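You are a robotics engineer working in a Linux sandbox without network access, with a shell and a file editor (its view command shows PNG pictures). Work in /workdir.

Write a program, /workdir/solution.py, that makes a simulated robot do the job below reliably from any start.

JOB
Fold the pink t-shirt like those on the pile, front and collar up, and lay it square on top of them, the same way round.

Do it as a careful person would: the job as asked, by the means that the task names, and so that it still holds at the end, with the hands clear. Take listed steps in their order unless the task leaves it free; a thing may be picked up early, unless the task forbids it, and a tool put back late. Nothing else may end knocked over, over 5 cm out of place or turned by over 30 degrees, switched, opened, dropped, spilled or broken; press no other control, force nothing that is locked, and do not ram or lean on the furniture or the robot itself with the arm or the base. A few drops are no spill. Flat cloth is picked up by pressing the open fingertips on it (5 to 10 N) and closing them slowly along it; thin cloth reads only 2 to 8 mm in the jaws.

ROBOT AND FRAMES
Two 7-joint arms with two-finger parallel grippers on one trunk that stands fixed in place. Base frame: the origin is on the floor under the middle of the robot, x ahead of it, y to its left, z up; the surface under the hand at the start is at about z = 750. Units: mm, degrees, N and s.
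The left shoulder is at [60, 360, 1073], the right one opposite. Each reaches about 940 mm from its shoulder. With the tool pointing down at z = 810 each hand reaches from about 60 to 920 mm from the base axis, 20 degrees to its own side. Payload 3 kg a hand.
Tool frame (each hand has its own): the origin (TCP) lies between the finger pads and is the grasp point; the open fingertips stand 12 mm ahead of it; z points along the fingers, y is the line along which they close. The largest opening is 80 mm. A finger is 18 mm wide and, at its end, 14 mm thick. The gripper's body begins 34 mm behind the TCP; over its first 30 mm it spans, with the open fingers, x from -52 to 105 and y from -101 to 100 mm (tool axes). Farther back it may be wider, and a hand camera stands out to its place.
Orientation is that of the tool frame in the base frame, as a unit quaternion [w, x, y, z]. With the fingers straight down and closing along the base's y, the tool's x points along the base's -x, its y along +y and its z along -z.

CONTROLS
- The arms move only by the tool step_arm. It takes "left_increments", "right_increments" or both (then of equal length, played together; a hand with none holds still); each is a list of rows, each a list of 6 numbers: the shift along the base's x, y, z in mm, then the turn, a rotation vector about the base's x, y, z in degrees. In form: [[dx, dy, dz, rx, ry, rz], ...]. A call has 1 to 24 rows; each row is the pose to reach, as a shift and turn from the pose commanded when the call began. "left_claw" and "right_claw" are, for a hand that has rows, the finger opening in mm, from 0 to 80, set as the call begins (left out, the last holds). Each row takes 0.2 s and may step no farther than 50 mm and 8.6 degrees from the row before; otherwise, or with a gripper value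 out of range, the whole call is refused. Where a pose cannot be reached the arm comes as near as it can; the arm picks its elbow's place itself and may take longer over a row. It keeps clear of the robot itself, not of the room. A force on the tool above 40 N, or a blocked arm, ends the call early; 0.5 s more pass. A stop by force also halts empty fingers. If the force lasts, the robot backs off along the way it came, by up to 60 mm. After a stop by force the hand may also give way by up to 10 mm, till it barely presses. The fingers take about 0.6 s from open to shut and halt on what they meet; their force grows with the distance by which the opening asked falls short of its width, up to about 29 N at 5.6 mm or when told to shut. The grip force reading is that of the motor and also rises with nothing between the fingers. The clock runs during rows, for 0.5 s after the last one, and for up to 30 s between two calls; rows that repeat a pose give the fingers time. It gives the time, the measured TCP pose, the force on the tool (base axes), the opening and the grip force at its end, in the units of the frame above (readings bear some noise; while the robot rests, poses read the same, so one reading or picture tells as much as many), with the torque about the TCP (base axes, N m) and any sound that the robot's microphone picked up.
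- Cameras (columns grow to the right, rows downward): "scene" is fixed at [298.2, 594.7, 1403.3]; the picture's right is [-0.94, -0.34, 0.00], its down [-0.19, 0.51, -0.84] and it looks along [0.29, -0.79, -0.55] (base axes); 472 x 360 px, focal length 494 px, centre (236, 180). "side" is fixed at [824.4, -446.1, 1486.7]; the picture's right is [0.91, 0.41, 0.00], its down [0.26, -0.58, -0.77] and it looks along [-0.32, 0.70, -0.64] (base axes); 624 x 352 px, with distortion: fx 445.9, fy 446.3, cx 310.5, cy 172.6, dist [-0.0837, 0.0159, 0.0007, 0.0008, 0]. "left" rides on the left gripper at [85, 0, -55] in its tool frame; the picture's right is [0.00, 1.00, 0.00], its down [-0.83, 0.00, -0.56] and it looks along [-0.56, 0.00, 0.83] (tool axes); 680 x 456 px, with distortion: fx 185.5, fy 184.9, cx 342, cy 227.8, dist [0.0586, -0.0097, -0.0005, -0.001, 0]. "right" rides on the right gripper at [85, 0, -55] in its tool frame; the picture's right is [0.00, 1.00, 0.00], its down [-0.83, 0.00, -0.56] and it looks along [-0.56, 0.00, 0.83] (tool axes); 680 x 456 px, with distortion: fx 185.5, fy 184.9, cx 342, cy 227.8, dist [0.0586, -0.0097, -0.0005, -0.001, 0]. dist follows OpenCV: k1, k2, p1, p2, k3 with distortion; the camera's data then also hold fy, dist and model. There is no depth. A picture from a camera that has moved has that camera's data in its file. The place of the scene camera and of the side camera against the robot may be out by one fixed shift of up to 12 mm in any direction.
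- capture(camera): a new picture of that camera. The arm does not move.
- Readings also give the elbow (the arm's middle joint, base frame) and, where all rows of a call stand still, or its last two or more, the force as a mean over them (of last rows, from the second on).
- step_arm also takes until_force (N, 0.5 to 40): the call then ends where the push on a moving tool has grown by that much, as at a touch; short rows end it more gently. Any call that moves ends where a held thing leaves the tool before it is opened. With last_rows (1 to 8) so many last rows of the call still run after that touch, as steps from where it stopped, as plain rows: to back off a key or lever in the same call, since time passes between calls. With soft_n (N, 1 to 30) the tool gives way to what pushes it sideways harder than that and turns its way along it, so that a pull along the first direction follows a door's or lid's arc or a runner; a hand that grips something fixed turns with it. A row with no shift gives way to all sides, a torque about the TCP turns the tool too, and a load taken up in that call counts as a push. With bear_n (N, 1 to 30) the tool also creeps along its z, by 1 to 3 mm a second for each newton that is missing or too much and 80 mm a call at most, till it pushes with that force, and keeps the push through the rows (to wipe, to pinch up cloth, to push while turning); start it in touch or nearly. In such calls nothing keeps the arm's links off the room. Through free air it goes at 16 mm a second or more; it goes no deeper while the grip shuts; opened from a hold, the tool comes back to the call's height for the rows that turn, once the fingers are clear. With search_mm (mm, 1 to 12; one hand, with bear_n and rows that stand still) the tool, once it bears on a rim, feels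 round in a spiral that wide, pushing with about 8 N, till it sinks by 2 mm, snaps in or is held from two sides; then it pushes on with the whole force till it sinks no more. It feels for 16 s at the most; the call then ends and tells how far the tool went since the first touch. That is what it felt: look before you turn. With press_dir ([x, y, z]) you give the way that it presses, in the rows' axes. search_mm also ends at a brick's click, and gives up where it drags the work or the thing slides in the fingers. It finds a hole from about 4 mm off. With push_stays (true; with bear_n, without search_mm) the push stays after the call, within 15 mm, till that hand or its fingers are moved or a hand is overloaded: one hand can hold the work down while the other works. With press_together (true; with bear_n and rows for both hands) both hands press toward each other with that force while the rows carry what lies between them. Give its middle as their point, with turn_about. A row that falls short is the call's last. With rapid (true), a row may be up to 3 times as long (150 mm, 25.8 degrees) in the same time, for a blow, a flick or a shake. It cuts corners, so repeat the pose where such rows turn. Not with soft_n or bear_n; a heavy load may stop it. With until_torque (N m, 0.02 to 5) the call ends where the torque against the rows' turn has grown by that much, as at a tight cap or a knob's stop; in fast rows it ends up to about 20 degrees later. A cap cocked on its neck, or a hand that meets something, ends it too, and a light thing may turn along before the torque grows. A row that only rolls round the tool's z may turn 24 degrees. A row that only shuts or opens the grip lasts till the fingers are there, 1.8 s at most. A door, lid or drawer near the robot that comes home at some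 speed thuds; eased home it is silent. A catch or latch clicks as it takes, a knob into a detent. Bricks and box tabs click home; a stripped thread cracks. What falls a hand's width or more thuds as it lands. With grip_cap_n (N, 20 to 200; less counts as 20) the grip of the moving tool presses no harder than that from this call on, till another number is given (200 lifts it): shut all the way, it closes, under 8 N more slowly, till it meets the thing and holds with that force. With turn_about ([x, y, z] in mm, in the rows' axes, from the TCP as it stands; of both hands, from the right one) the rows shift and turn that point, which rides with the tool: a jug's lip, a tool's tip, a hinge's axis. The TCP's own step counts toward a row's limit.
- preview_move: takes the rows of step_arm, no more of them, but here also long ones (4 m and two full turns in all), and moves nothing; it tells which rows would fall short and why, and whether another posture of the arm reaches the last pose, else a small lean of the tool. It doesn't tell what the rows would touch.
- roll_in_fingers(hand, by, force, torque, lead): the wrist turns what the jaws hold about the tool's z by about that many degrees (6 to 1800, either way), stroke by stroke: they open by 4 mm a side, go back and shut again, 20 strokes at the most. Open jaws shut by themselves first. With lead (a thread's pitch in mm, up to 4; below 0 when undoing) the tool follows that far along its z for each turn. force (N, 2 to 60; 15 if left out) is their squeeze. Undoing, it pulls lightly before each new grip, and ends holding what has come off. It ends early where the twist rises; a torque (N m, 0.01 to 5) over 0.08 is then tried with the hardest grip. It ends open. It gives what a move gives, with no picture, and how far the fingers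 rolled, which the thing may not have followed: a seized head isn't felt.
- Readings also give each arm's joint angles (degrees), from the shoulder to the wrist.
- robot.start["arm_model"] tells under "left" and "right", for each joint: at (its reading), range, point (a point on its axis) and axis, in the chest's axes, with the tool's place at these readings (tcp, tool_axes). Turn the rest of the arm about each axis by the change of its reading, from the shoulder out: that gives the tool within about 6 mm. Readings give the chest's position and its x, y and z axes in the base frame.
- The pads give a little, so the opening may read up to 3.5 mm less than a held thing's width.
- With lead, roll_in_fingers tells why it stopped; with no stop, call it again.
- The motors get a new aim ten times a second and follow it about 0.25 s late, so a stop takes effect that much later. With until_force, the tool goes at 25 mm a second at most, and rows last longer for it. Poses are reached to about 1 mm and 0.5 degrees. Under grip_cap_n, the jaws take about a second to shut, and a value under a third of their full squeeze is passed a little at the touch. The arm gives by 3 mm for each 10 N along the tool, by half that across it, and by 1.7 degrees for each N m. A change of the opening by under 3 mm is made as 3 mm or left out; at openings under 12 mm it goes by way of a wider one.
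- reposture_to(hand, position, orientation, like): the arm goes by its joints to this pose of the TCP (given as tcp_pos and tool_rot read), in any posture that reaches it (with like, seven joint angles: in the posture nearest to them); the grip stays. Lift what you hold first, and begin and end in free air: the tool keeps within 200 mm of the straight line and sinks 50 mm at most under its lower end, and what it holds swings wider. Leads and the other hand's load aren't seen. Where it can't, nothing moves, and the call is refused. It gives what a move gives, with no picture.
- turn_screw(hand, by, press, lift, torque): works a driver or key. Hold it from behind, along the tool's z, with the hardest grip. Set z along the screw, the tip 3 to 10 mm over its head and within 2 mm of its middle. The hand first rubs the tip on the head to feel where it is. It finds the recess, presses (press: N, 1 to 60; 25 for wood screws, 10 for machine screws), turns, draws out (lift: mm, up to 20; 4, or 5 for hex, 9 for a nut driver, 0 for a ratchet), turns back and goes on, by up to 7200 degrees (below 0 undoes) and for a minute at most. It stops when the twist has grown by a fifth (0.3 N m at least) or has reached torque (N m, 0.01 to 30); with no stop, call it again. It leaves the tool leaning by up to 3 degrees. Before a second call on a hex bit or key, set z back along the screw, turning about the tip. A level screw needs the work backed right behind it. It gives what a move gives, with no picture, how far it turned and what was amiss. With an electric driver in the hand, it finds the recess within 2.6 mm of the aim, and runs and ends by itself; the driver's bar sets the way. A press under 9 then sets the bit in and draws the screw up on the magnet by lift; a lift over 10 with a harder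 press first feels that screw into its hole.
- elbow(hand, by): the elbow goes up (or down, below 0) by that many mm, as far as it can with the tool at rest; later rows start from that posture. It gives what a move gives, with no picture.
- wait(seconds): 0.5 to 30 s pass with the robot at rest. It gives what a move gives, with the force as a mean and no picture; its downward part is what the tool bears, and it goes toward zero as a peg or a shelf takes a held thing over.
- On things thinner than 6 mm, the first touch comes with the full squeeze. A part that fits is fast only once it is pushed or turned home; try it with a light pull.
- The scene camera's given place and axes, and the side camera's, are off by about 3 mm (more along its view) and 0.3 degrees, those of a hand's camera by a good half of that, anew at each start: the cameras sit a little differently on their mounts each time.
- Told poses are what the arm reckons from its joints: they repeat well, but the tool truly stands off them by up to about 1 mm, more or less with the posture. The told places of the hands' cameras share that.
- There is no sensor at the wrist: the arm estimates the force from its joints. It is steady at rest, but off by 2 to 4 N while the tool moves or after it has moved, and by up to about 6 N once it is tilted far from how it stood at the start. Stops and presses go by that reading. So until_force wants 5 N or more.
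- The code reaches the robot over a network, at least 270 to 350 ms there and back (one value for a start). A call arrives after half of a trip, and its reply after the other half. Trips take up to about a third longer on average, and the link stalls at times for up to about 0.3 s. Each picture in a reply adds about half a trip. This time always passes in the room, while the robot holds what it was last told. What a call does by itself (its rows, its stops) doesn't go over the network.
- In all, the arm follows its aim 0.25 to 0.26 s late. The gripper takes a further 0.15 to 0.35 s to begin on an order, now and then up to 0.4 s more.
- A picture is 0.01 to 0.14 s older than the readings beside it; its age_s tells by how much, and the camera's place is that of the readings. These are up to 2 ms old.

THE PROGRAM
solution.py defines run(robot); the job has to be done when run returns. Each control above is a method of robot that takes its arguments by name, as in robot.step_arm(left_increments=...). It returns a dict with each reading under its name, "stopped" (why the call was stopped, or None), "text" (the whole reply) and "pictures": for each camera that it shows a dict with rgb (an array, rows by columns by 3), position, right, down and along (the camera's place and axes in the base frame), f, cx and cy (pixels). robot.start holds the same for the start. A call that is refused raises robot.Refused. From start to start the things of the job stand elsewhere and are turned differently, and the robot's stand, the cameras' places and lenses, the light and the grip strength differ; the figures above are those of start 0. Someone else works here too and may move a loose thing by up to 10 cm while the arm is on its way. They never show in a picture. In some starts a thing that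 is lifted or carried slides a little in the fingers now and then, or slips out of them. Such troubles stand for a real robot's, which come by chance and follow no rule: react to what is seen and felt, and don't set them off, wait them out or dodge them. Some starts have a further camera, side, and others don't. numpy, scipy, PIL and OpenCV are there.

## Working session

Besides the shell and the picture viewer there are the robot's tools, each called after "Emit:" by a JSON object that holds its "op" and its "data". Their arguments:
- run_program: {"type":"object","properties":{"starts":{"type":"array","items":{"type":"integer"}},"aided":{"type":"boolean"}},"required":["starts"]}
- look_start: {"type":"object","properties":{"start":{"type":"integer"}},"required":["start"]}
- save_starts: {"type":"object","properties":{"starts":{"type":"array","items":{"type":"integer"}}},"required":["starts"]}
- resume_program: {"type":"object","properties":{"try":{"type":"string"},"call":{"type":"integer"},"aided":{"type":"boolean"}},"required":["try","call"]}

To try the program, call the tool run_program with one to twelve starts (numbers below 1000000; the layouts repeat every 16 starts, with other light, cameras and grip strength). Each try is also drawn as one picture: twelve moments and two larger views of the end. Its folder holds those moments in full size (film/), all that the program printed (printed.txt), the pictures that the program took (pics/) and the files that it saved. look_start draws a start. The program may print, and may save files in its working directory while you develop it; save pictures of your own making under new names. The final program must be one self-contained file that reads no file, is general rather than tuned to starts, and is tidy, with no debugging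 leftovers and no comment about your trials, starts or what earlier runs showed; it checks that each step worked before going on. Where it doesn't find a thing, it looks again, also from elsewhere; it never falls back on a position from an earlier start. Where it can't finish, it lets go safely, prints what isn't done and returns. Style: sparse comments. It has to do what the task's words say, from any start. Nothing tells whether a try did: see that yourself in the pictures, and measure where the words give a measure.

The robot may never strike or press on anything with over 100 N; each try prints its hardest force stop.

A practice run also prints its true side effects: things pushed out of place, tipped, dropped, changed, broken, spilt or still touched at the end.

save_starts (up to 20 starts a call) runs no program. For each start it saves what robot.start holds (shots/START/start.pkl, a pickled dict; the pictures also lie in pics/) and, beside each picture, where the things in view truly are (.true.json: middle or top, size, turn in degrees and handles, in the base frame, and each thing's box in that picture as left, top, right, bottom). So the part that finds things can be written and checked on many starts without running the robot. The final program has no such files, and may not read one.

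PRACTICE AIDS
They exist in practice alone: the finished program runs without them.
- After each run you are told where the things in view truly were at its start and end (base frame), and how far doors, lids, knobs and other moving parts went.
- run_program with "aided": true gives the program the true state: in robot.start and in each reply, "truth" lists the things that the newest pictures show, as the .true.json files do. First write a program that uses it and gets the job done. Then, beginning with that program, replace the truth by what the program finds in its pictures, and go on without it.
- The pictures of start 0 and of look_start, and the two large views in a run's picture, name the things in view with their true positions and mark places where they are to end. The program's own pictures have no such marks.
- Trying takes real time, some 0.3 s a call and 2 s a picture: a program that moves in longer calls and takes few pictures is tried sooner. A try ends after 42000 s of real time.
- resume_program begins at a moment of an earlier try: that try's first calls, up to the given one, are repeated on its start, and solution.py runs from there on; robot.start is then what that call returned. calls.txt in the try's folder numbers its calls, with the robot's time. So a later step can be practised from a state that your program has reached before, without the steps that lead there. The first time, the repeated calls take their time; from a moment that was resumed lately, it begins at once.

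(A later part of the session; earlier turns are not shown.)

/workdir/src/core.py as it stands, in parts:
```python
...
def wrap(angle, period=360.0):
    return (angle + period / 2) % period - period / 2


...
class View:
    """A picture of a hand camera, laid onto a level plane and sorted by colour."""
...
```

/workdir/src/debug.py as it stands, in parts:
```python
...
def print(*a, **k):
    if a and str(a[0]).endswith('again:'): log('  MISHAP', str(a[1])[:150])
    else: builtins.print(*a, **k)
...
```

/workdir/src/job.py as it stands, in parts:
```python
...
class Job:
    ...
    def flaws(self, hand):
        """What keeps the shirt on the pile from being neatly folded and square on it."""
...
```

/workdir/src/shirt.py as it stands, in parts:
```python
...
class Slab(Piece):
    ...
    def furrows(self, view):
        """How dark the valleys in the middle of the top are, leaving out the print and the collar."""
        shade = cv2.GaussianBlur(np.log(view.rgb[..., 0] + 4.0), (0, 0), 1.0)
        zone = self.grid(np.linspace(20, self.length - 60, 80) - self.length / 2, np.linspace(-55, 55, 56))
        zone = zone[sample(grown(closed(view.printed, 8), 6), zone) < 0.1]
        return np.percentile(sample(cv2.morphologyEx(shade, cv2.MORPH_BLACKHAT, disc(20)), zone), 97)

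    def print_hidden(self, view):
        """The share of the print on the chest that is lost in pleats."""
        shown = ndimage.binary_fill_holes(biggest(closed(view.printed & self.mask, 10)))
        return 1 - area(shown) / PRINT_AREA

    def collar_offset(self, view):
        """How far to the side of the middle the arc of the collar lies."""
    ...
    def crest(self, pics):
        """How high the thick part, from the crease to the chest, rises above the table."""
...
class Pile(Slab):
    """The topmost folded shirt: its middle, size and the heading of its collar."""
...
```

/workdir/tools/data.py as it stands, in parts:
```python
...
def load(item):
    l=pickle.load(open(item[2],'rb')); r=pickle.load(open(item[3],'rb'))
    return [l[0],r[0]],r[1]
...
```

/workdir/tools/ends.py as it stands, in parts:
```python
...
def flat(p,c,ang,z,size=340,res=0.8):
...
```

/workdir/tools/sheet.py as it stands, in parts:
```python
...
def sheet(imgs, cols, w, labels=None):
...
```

View /workdir/v/e1.png

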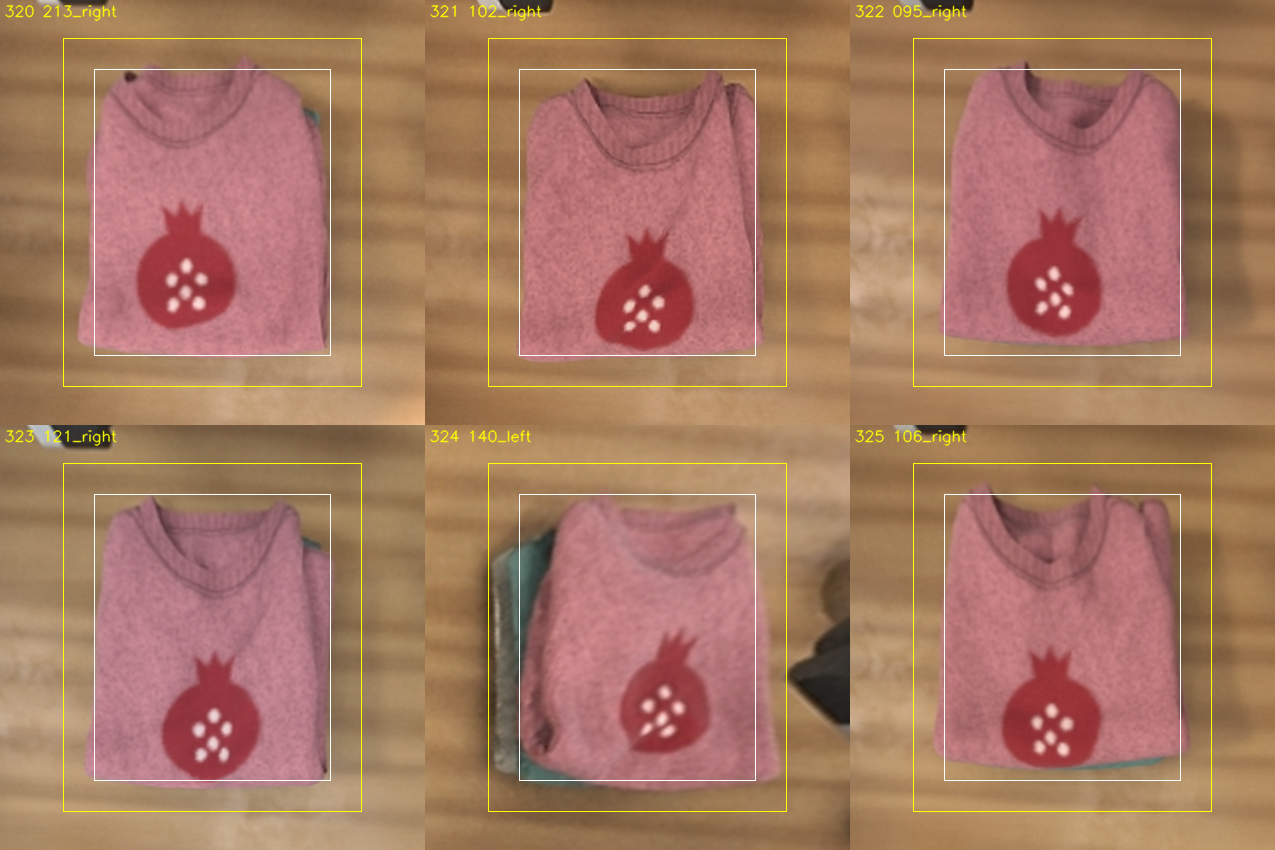

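View /workdir/v/e2.png

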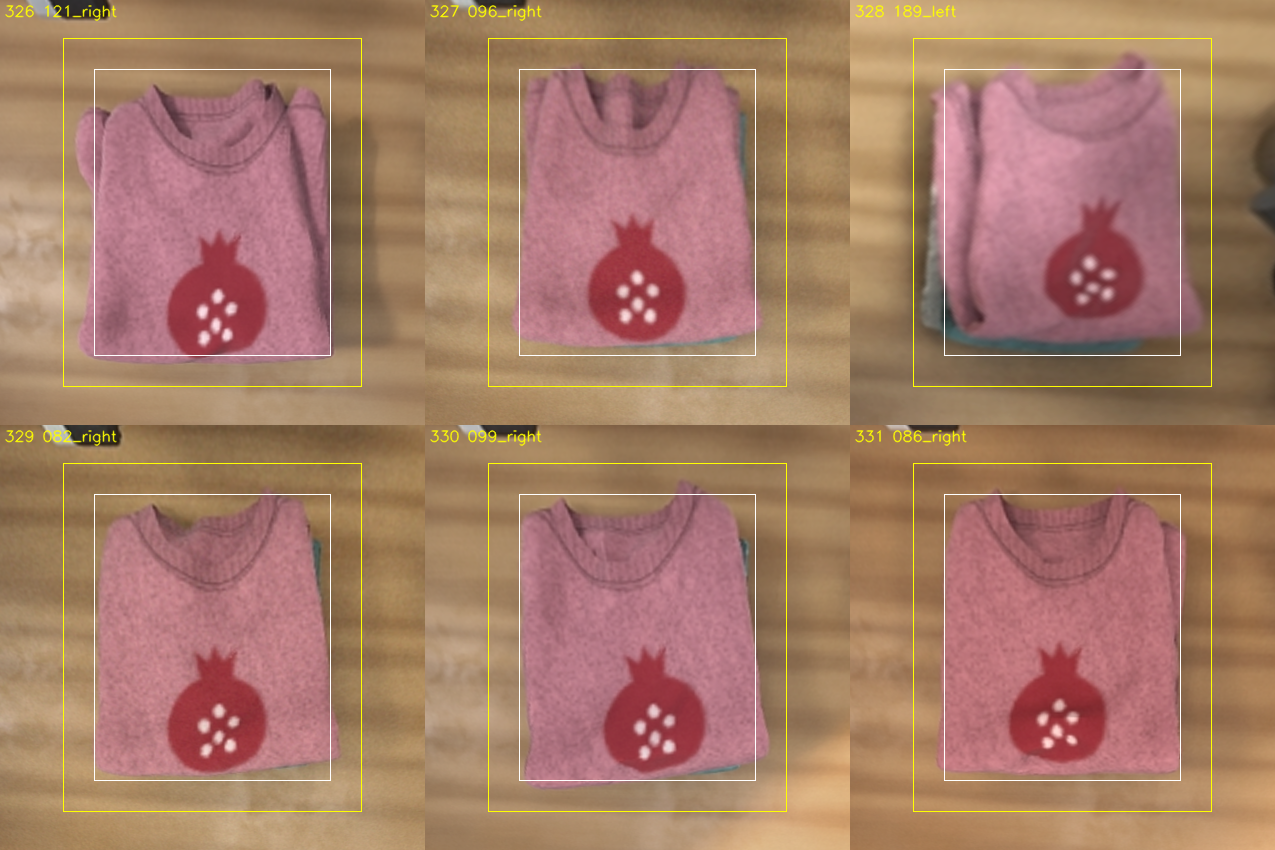

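View /workdir/runs/033_start324/film.png

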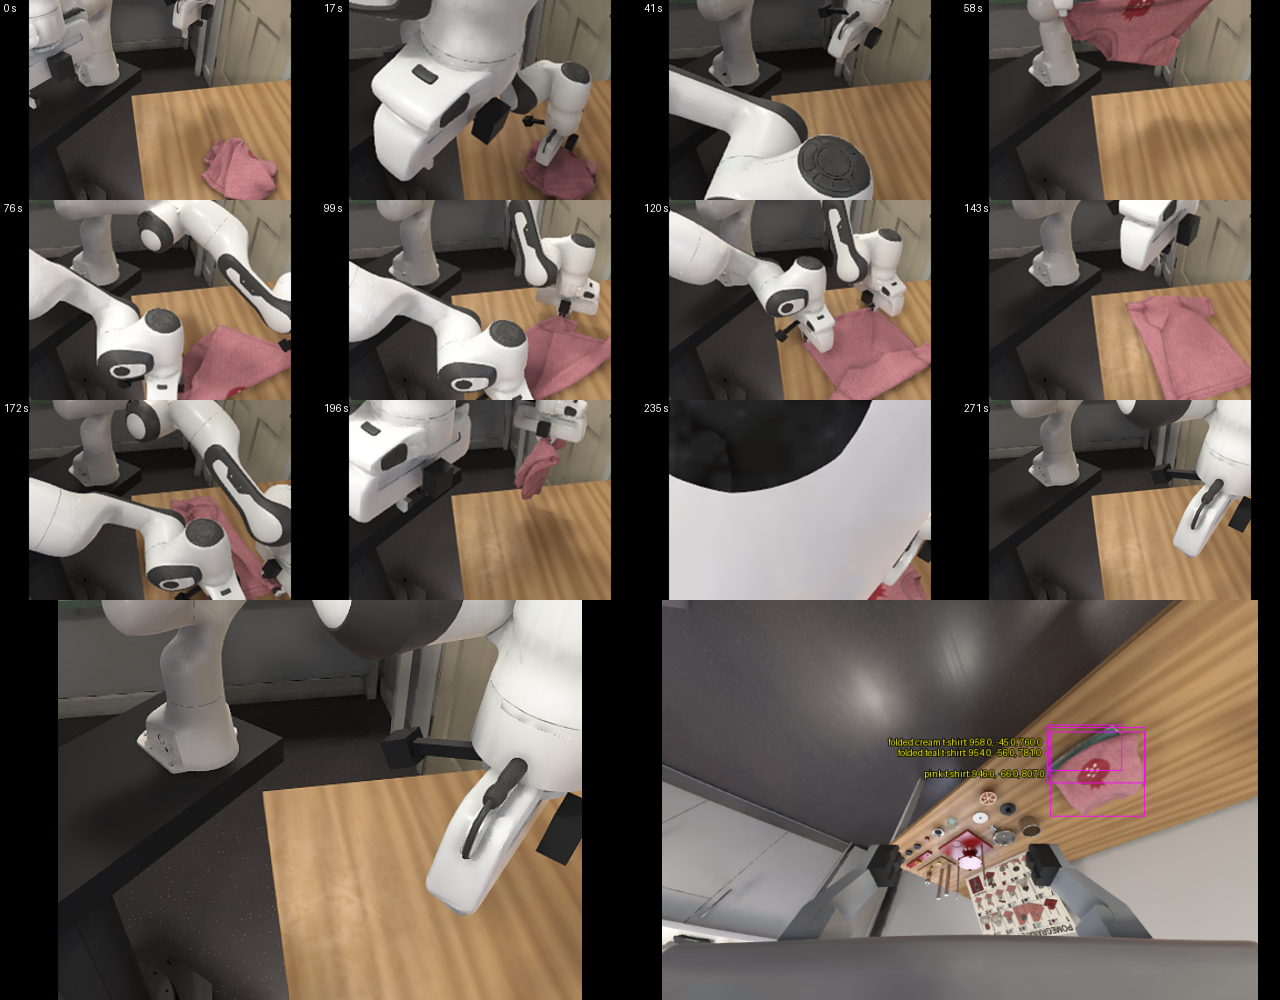

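View /workdir/runs/033_start328/film.png

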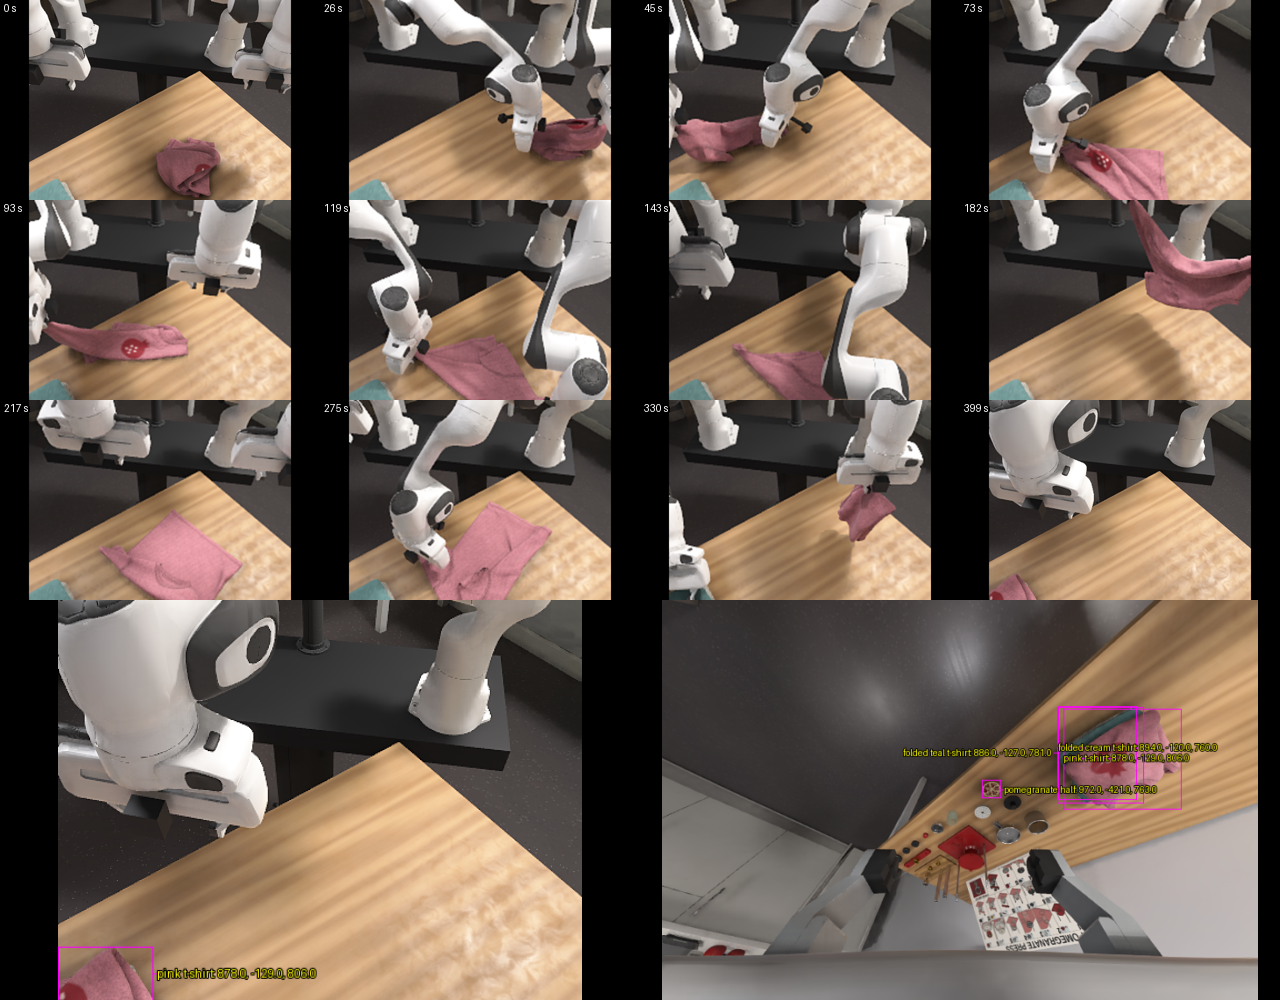

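```bash
cd /workdir && ls runs/033_start324 runs/033_start324/film && ls runs/033_start324/pics/*.png | tail -16 && ls runs/033_start328/pics/*.png | tail -16 && for s in $(seq 320 331); do echo "== $s"; cat runs/033_start$s/printed.txt; done; cat tools/finals.py; cat tools/rescore.py
```

```text
runs/033_start324:
calls.txt
film
film.png
pics
printed.txt
solution.py

runs/033_start324/film:
00_0s.png
01_17s.png
02_41s.png
03_58s.png
04_76s.png
05_99s.png
06_120s.png
07_143s.png
08_172s.png
09_196s.png
10_235s.png
11_271s.png
runs/033_start324/pics/068_right.png
runs/033_start324/pics/075_left.png
runs/033_start324/pics/076_right.png
runs/033_start324/pics/083_left.png
runs/033_start324/pics/084_right.png
runs/033_start324/pics/090_left.png
runs/033_start324/pics/091_right.png
runs/033_start324/pics/099_left.png
runs/033_start324/pics/100_right.png
runs/033_start324/pics/102_right.png
runs/033_start324/pics/114_right.png
runs/033_start324/pics/121_left.png
runs/033_start324/pics/123_left.png
runs/033_start324/pics/126_left.png
runs/033_start324/pics/133_left.png
runs/033_start324/pics/140_left.png
runs/033_start328/pics/118_right.png
runs/033_start328/pics/127_left.png
runs/033_start328/pics/128_right.png
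runs/033_start328/pics/133_left.png
runs/033_start328/pics/134_right.png
runs/033_start328/pics/141_left.png
runs/033_start328/pics/142_right.png
runs/033_start328/pics/150_left.png
runs/033_start328/pics/151_right.png
runs/033_start328/pics/153_right.png
runs/033_start328/pics/164_right.png
runs/033_start328/pics/171_left.png
runs/033_start328/pics/173_left.png
runs/033_start328/pics/175_left.png
runs/033_start328/pics/182_left.png
runs/033_start328/pics/189_left.png
== 320
Folding again: its collar is not in the middle
Starting again: an arm fell short
== 321
== 322
== 323
Starting again: the cloth slipped out
Starting again: the cloth slipped out
== 324
== 325
== 326
== 327
== 328
== 329
== 330
== 331
# finals.py: cache (name, pile, view picture, stereo pair) of every inspection
import sys,re,os; sys.path.insert(0,'/workdir/tools')
from story import captures, load_pic, glob, pickle
exec(''.join(open('/workdir/src/%s.py'%n).read() for n in('core','shirt','job')))
out=[]
for d in sorted(glob.glob('/workdir/runs/02[0135-9]_*')+glob.glob('/workdir/runs/03*')):
    run,s=d.split('/')[-1].split('_start'); C=captures(run,s); pile=None
    for i,(n,t,f) in enumerate(C):
        if i+1<len(C) and C[i+1][0]==n+1 or i and C[i-1][0]==n-1: continue
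        p=load_pic(f)
        if abs(p['position'][2]-1140)>70: continue
        q=None
        try: q=Pile.seen_in(View(p,32))
        except Mishap: pass
        if q: pile=q; continue
        if pile is None: continue
        v=View(p,54)
        if area(v.pink&pile.mask)>2e4 and area(v.printed&grown(pile.mask,10))>500 and t>120 and not(out and out[-1]['d']==d and t-out[-1]['t']<30):
            two=[load_pic(c[2]) for c in C[i+1:i+3] if c[1]-t<6]
            out.append(dict(name='%s/%s:%d'%(run,s,n),d=d,t=t,pile={k:v for k,v in pile.__dict__.items()},pic=p,pair=two))
pickle.dump(out,open('/workdir/v/finals.pkl','wb')); print([o['name'] for o in out])
import sys,pickle,re; sys.path.insert(0,'/workdir/tools')
from ends import flat, sheet
src=''.join(open('/workdir/src/%s.py'%n).read() for n in('core','shirt','job'))
src=src.replace('        allowed = 0.82','''        self.shares=dict(size=shares_of_limit["its size differs from the pile's"],edge=np.abs(edges).max()/25,bare=uncovered/25,turn=abs(wrap(packet.angle-pile.angle))/9,over=packet.overhang/15,fill=(1-packet.fill)/.14,fur=packet.furrows(view)/.2,crest=(packet.crest(pair)-40)/60,hid=packet.print_hidden(view)/.18,col=shares_of_limit["its collar is not in the middle"])\n        allowed = 0.82''')
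exec(src)
class A: time=0
R=[]
for o in pickle.load(open('/workdir/v/finals.pkl','rb')):
    if o['name']<'023' or len(o['pair'])<2: continue
    pile=Pile.__new__(Pile); pile.__dict__=o['pile']; j=Job.__new__(Job); j.pile=pile; j.arms=A(); P=list(o['pair'])
    j.arms.picture=lambda h:P.pop(0); j.move=lambda *a,**k:0; j.view_from_above=lambda *a:View(o['pic'],54); j.look_pose=lambda *a:0
    j.table=A(); j.table.top=pile.mask; j.flaws('left')
    s=sorted(j.shares.items(),key=lambda x:-x[1]); R.append((s[0][1],o['name'][4:]+' '+' '.join('%s%d'%(k,v*100) for k,v in s[:2]),flat(o['pic'],pile.centre,pile.angle,804,300,1.15)))
R.sort(key=lambda r:r[0]); print(len(R),[sum(r[0]<=t for r in R) for t in(.7,.82,.9,.96,1.1)])
for r in R: cv2.putText(r[2],r[1].split(' ',1)[1],(4,254),0,0.55,(255,255,255),2)
cv2.imwrite('/workdir/v/a.png',sheet([r[2] for r in R],9,220,[r[1].split()[0] for r in R]))
```

```bash
cd /workdir && grep -n "def flaws" -A48 src/job.py && grep -n "class Packet" -A75 src/shirt.py
```

```text
535:    def flaws(self, hand):
536-        """What keeps the shirt on the pile from being neatly folded and square on it."""
537-        pile, view, pair = self.pile, self.view_from_above(self.pile.centre, Pile.HEIGHT + 14, hand), []
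538-        for across in (50, -50):
539-            self.move([{hand: self.look_pose(hand, pile.centre + [20, across], 240)}], stride=100)
540-            pair.append(self.arms.picture(hand))
541-        self.views = [view]
542-        packet = Slab(self.cloth(self.views), pile.angle)
543-        points = turned(places(packet.mask) - pile.centre, -pile.angle)
544-        edges = np.abs(np.percentile(points, [0.3, 99.7], axis=0)) - pile.size / 2
545-        bare = turned(places(opened(view.teal & grown(packet.mask, 60), 4)) - packet.centre, -packet.angle)
546-        uncovered = (np.abs(bare) - packet.size / 2).max(initial=0)
547-        shares_of_limit = {
548-            "its size differs from the pile's": np.abs(packet.size - pile.size).max() / 24,
549-            "it is not square on the pile": max(np.abs(edges).max() / 25, uncovered / 25,
550-                                                abs(wrap(packet.angle - pile.angle)) / 9),
551-            "a part of it sticks out": max(packet.overhang / 15, (1 - packet.fill) / 0.14),
552-            "it is not smooth": max(packet.furrows(view) / 0.2, (packet.crest(pair) - Pile.HEIGHT) / 60,
553-                                    packet.print_hidden(view) / 0.18),
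554-            "its collar is not in the middle": abs(packet.collar_offset(view)) / 28,
555-            "its front is not up": 1 - self.front_up(packet.mask)}
556-        allowed = 0.82 if self.arms.time < FUSSY_UNTIL else 0.96
557-        return [flaw for flaw, share in shares_of_limit.items() if share > allowed]
558-
559-    # ---- a pile that is out of reach
560-
561-    def draw_pile(self, hand, goal):
562-        """Slide the bare pile with the fingertips on its top."""
563-        arms, pile, xy = self.arms, self.pile, self.pile.place(-62, 0)
564-        way = SIDE[hand] * max(SIDE[hand] * bearing(hand, spot) for spot in (xy, xy + goal - pile.centre))
565-        pose = leaning_pose(hand, xy, Pile.HEIGHT + 2, way)
566-        self.move([{hand: raised(pose, 200)}, {hand: raised(pose, 60)}, ({hand: raised(pose, 10)}, 25)],
567-                  {hand: 80}, 100)
568-        arms.move([({hand: raised(pose, -15)}, 5)], until_force=6)
569-        self.home, self.pile_drawn = pile.centre if self.home is None else self.home, True
570-        arms.move([5, ({hand: arms.shifted(hand, [*(goal - pile.centre), 0])}, 15)], bear_n=14, press_dir=[0, 0, -1])
571-        arms.move([{hand: arms.shifted(hand, [0, 0, 90])}])
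572-        arms.untwist(hand)
573-        self.find_pile(goal, hand)
574-        if np.linalg.norm(self.pile.centre - goal) > 30:
575-            raise Mishap("the pile did not come along")
576-
577-    def push_pile(self, shift):
578-        """Push the pile by the side of its lowest shirt."""
579-        arms, way = self.arms, unit(shift)
580-        hand = max(HANDS, key=lambda h: direction(bearing(h, self.home)) @ way)
581-        reach = ((self.pile.corners() - self.pile.centre) @ way).max()
582-        side = self.pile.centre - (np.abs(turned(way, -self.pile.angle)) ** 2 @ self.pile.size / 2 + 3) * way
583-        poses = [leaning_pose(hand, xy, PUSH_HEIGHT, heading(way))
```

```bash
cd /workdir && sed -e "s#glob.glob('/workdir/runs/02\[0135-9\]_\*')+glob.glob('/workdir/runs/03\*')#glob.glob('/workdir/runs/'+sys.argv[1]+'_*')#" -e "s#finals.pkl#finals_run.pkl#" tools/finals.py > tools/finals_run.py && time python tools/finals_run.py 033
```

```text
['033/320:73', '033/320:169', '033/321:73', '033/322:67', '033/323:88', '033/324:94', '033/325:77', '033/326:88', '033/327:68', '033/328:135', '033/329:58', '033/330:69', '033/331:60']
real	0m7.671s
user	0m7.622s
sys	0m0.646s
```

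```bash
cd /workdir && cat > tools/measure.py <<'EOF'
# measure.py: numbers of every inspection cached by finals_run.py
import sys,pickle; sys.path.insert(0,'/workdir/tools')
from ends import flat, sheet
src=''.join(open('/workdir/src/%s.py'%n).read() for n in('core','shirt','job'))
src=src.replace('        allowed = 0.82','''        self.m=dict(size=packet.size.round(),psize=np.round(pile.size),edges=edges.ravel().round(),bare=round(uncovered),turn=round(wrap(packet.angle-pile.angle),1),over=round(packet.overhang),fill=round(packet.fill,2),fur=round(packet.furrows(view),2),crest=round(packet.crest(pair)),hid=round(packet.print_hidden(view),2),collar=round(packet.collar_offset(view)))\n        allowed = 0.82''')
exec(src)
class A: time=0
R=[];N=[]
for o in pickle.load(open('/workdir/v/finals_run.pkl','rb')):
    if len(o['pair'])<2: continue
    pile=Pile.__new__(Pile); pile.__dict__=o['pile']; j=Job.__new__(Job); j.pile=pile; j.arms=A(); P=list(o['pair'])
    j.arms.picture=lambda h:P.pop(0); j.move=lambda *a,**k:0; j.view_from_above=lambda *a:View(o['pic'],54); j.look_pose=lambda *a:0
    j.table=A(); j.table.top=pile.mask; f=j.flaws('left')
    print(o['name'],' '.join('%s=%s'%kv for kv in j.m.items()),f)
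    R.append(flat(o['pic'],pile.centre,pile.angle,804,320,0.8)); N.append(o['name'])
cv2.imwrite('/workdir/v/a.png',sheet(R,5,380,N))
EOF
python tools/measure.py; grep -n "class Slab" -A70 src/shirt.py
```

```text
033/320:73 size=[227. 184.] psize=[221. 186.] edges=[-2.  0.  7. -1.] bare=0 turn=1.6 over=4 fill=0.95 fur=0.1 crest=77 hid=0.04 collar=-30 ['its collar is not in the middle']
033/320:169 size=[232. 186.] psize=[221. 184.] edges=[6. 1. 3. 3.] bare=0 turn=0.5 over=6 fill=0.94 fur=0.07 crest=83 hid=-0.01 collar=18 []
033/321:73 size=[218. 183.] psize=[221. 186.] edges=[  5.   3. -10.  -5.] bare=0 turn=-0.6 over=7 fill=0.96 fur=0.09 crest=80 hid=0.05 collar=-2 []
033/322:67 size=[218. 182.] psize=[221. 186.] edges=[-3.  3.  1. -4.] bare=0 turn=-1.8 over=5 fill=0.96 fur=0.11 crest=77 hid=0.03 collar=-4 []
033/323:88 size=[225. 181.] psize=[221. 184.] edges=[ 7.  4. -6. -2.] bare=0 turn=-3.6 over=5 fill=0.96 fur=0.11 crest=77 hid=-0.01 collar=2 []
033/324:94 size=[227. 180.] psize=[218. 184.] edges=[ 2.  1. 10.  4.] bare=8 turn=-6.6 over=7 fill=0.95 fur=0.06 crest=89 hid=0.02 collar=-12 []
033/325:77 size=[215. 184.] psize=[220. 184.] edges=[-4.  5. -1.  1.] bare=0 turn=0.1 over=8 fill=0.95 fur=0.12 crest=77 hid=0.03 collar=-2 []
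033/326:88 size=[219. 189.] psize=[222. 186.] edges=[  6.   1. -11.   8.] bare=0 turn=2.0 over=8 fill=0.98 fur=0.09 crest=77 hid=-0.01 collar=-12 []
033/327:68 size=[218. 177.] psize=[222. 186.] edges=[-5.  3. -1. -6.] bare=0 turn=2.6 over=7 fill=0.97 fur=0.11 crest=80 hid=0.01 collar=-12 []
033/328:135 size=[214. 185.] psize=[222. 186.] edges=[-11.   2.   9.   9.] bare=0 turn=5.9 over=8 fill=0.96 fur=0.08 crest=77 hid=0.07 collar=-20 []
033/329:58 size=[215. 179.] psize=[218. 182.] edges=[-0.  5. -3. -4.] bare=0 turn=2.7 over=6 fill=0.95 fur=0.08 crest=74 hid=-0.0 collar=-4 []
033/330:69 size=[224. 181.] psize=[222. 186.] edges=[ 4.  6.  3. -6.] bare=0 turn=4.1 over=7 fill=0.95 fur=0.08 crest=77 hid=-0.03 collar=6 []
033/331:60 size=[220. 187.] psize=[222. 185.] edges=[-2.  5. -3. -2.] bare=0 turn=-1.8 over=5 fill=0.96 fur=0.08 crest=77 hid=0.06 collar=2 []
182:class Slab(Piece):
183-    """A folded, roughly oblong piece whose length runs near the given heading."""
184-
185-    def __init__(self, mask, angle):
186-        core = biggest(opened(mask, 24))
187-        if not core.any():
188-            raise Mishap("the folded shirt is not in view")
189-        middle, _, turn = cv2.minAreaRect(outline(core).astype(np.float32))
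190-        self.angle = angle + wrap(turn - angle, 90.0)
191-        self.centre = np.array(middle)
192-        for _ in range(2):
193-            self.see(core)
194-            low, high = self.end(-1, span=60), self.end(1, span=60)
195-            stations = np.arange(low + 25, high - 35, 6.0)
196-            if len(stations) < 5:
197-                raise Mishap("the folded shirt is too short")
198-            left, right = (np.array([self.side(side, x, 4) for x in stations]) for side in (1, -1))
199-            slope, offset = stats.theilslopes((left + right) / 2, stations, method="joint")[:2]
200-            self.centre = self.place((low + high) / 2, offset + slope * (low + high) / 2)
201-            self.angle += np.degrees(np.arctan(slope))
202-        self.see(mask)
203-        low, high = self.end(-1, span=60), self.end(1, span=60)
204-        self.centre = self.place((low + high) / 2, 0)
205-        self.length, self.width = high - low + CELL, np.median(left - right) + CELL
206-        self.see(mask)
207-        self.overhang = (np.abs(self.points) - [self.length / 2, self.width / 2]).max()
208-        self.fill = area(mask) / (self.length * self.width)
209-        self.size = np.array([self.length, self.width])
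210-
211-    def corners(self):
212-        return self.centre + turned(self.size / 2 * [(1, 1), (1, -1), (-1, -1), (-1, 1)], self.angle)
213-
214-    def grid(self, along, across):
215-        return self.centre + turned(np.stack(np.meshgrid(along, across, indexing="ij"), -1), self.angle)
216-
217-    def furrows(self, view):
218-        """How dark the valleys in the middle of the top are, leaving out the print and the collar."""
219-        shade = cv2.GaussianBlur(np.log(view.rgb[..., 0] + 4.0), (0, 0), 1.0)
220-        zone = self.grid(np.linspace(20, self.length - 60, 80) - self.length / 2, np.linspace(-55, 55, 56))
221-        zone = zone[sample(grown(closed(view.printed, 8), 6), zone) < 0.1]
222-        return np.percentile(sample(cv2.morphologyEx(shade, cv2.MORPH_BLACKHAT, disc(20)), zone), 97)
223-
224-    def print_hidden(self, view):
225-        """The share of the print on the chest that is lost in pleats."""
226-        shown = ndimage.binary_fill_holes(biggest(closed(view.printed & self.mask, 10)))
227-        return 1 - area(shown) / PRINT_AREA
228-
229-    def collar_offset(self, view):
230-        """How far to the side of the middle the arc of the collar lies."""
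231-        shade = cv2.GaussianBlur(np.log(view.rgb[..., 0] + 4.0), (0, 0), 0.6)
232-        seams = cv2.morphologyEx(shade, cv2.MORPH_BLACKHAT, disc(6)).clip(max=0.2)
233-        depth, middle, bend, across = np.meshgrid(np.arange(38.0, 92.0, 1.5), np.arange(-54.0, 55.0, 2.0),
234-                                                  np.arange(0.007, 0.022, 0.002), np.linspace(-42, 42, 29))
235-        arcs = np.stack([self.length / 2 - depth + bend * across ** 2, middle + across], -1)
236-        return middle[..., 0].flat[np.argmax(sample(seams, self.centre + turned(arcs, self.angle)).mean(axis=-1))]
237-
238-    def crest(self, pics):
239-        """How high the thick part, from the crease to the chest, rises above the table."""
240-        along, across = self.size / 2 - 10
241-        zone = self.grid(np.arange(-along, 25.0, 1.5), np.arange(-across, across, 1.5))
242-        heights = relief(pics, zone, np.arange(20.0, 140.0, 3.0))
243-        jumps = ndimage.binary_dilation(ndimage.morphological_gradient(heights, size=3) > 10, iterations=10)
244-        matched = heights[(sample(depth_inside(self.mask), zone) > 12) & (heights < 116) & ~jumps]
245-        return np.percentile(matched, 98) if len(matched) else np.inf
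246-
247-
248-class Pile(Slab):
249-    """The topmost folded shirt: its middle, size and the heading of its collar."""
250-
251-    HEIGHT, RIM_HEIGHT = 40.0, 32.0
252-    ROUNDING = 10.0
```

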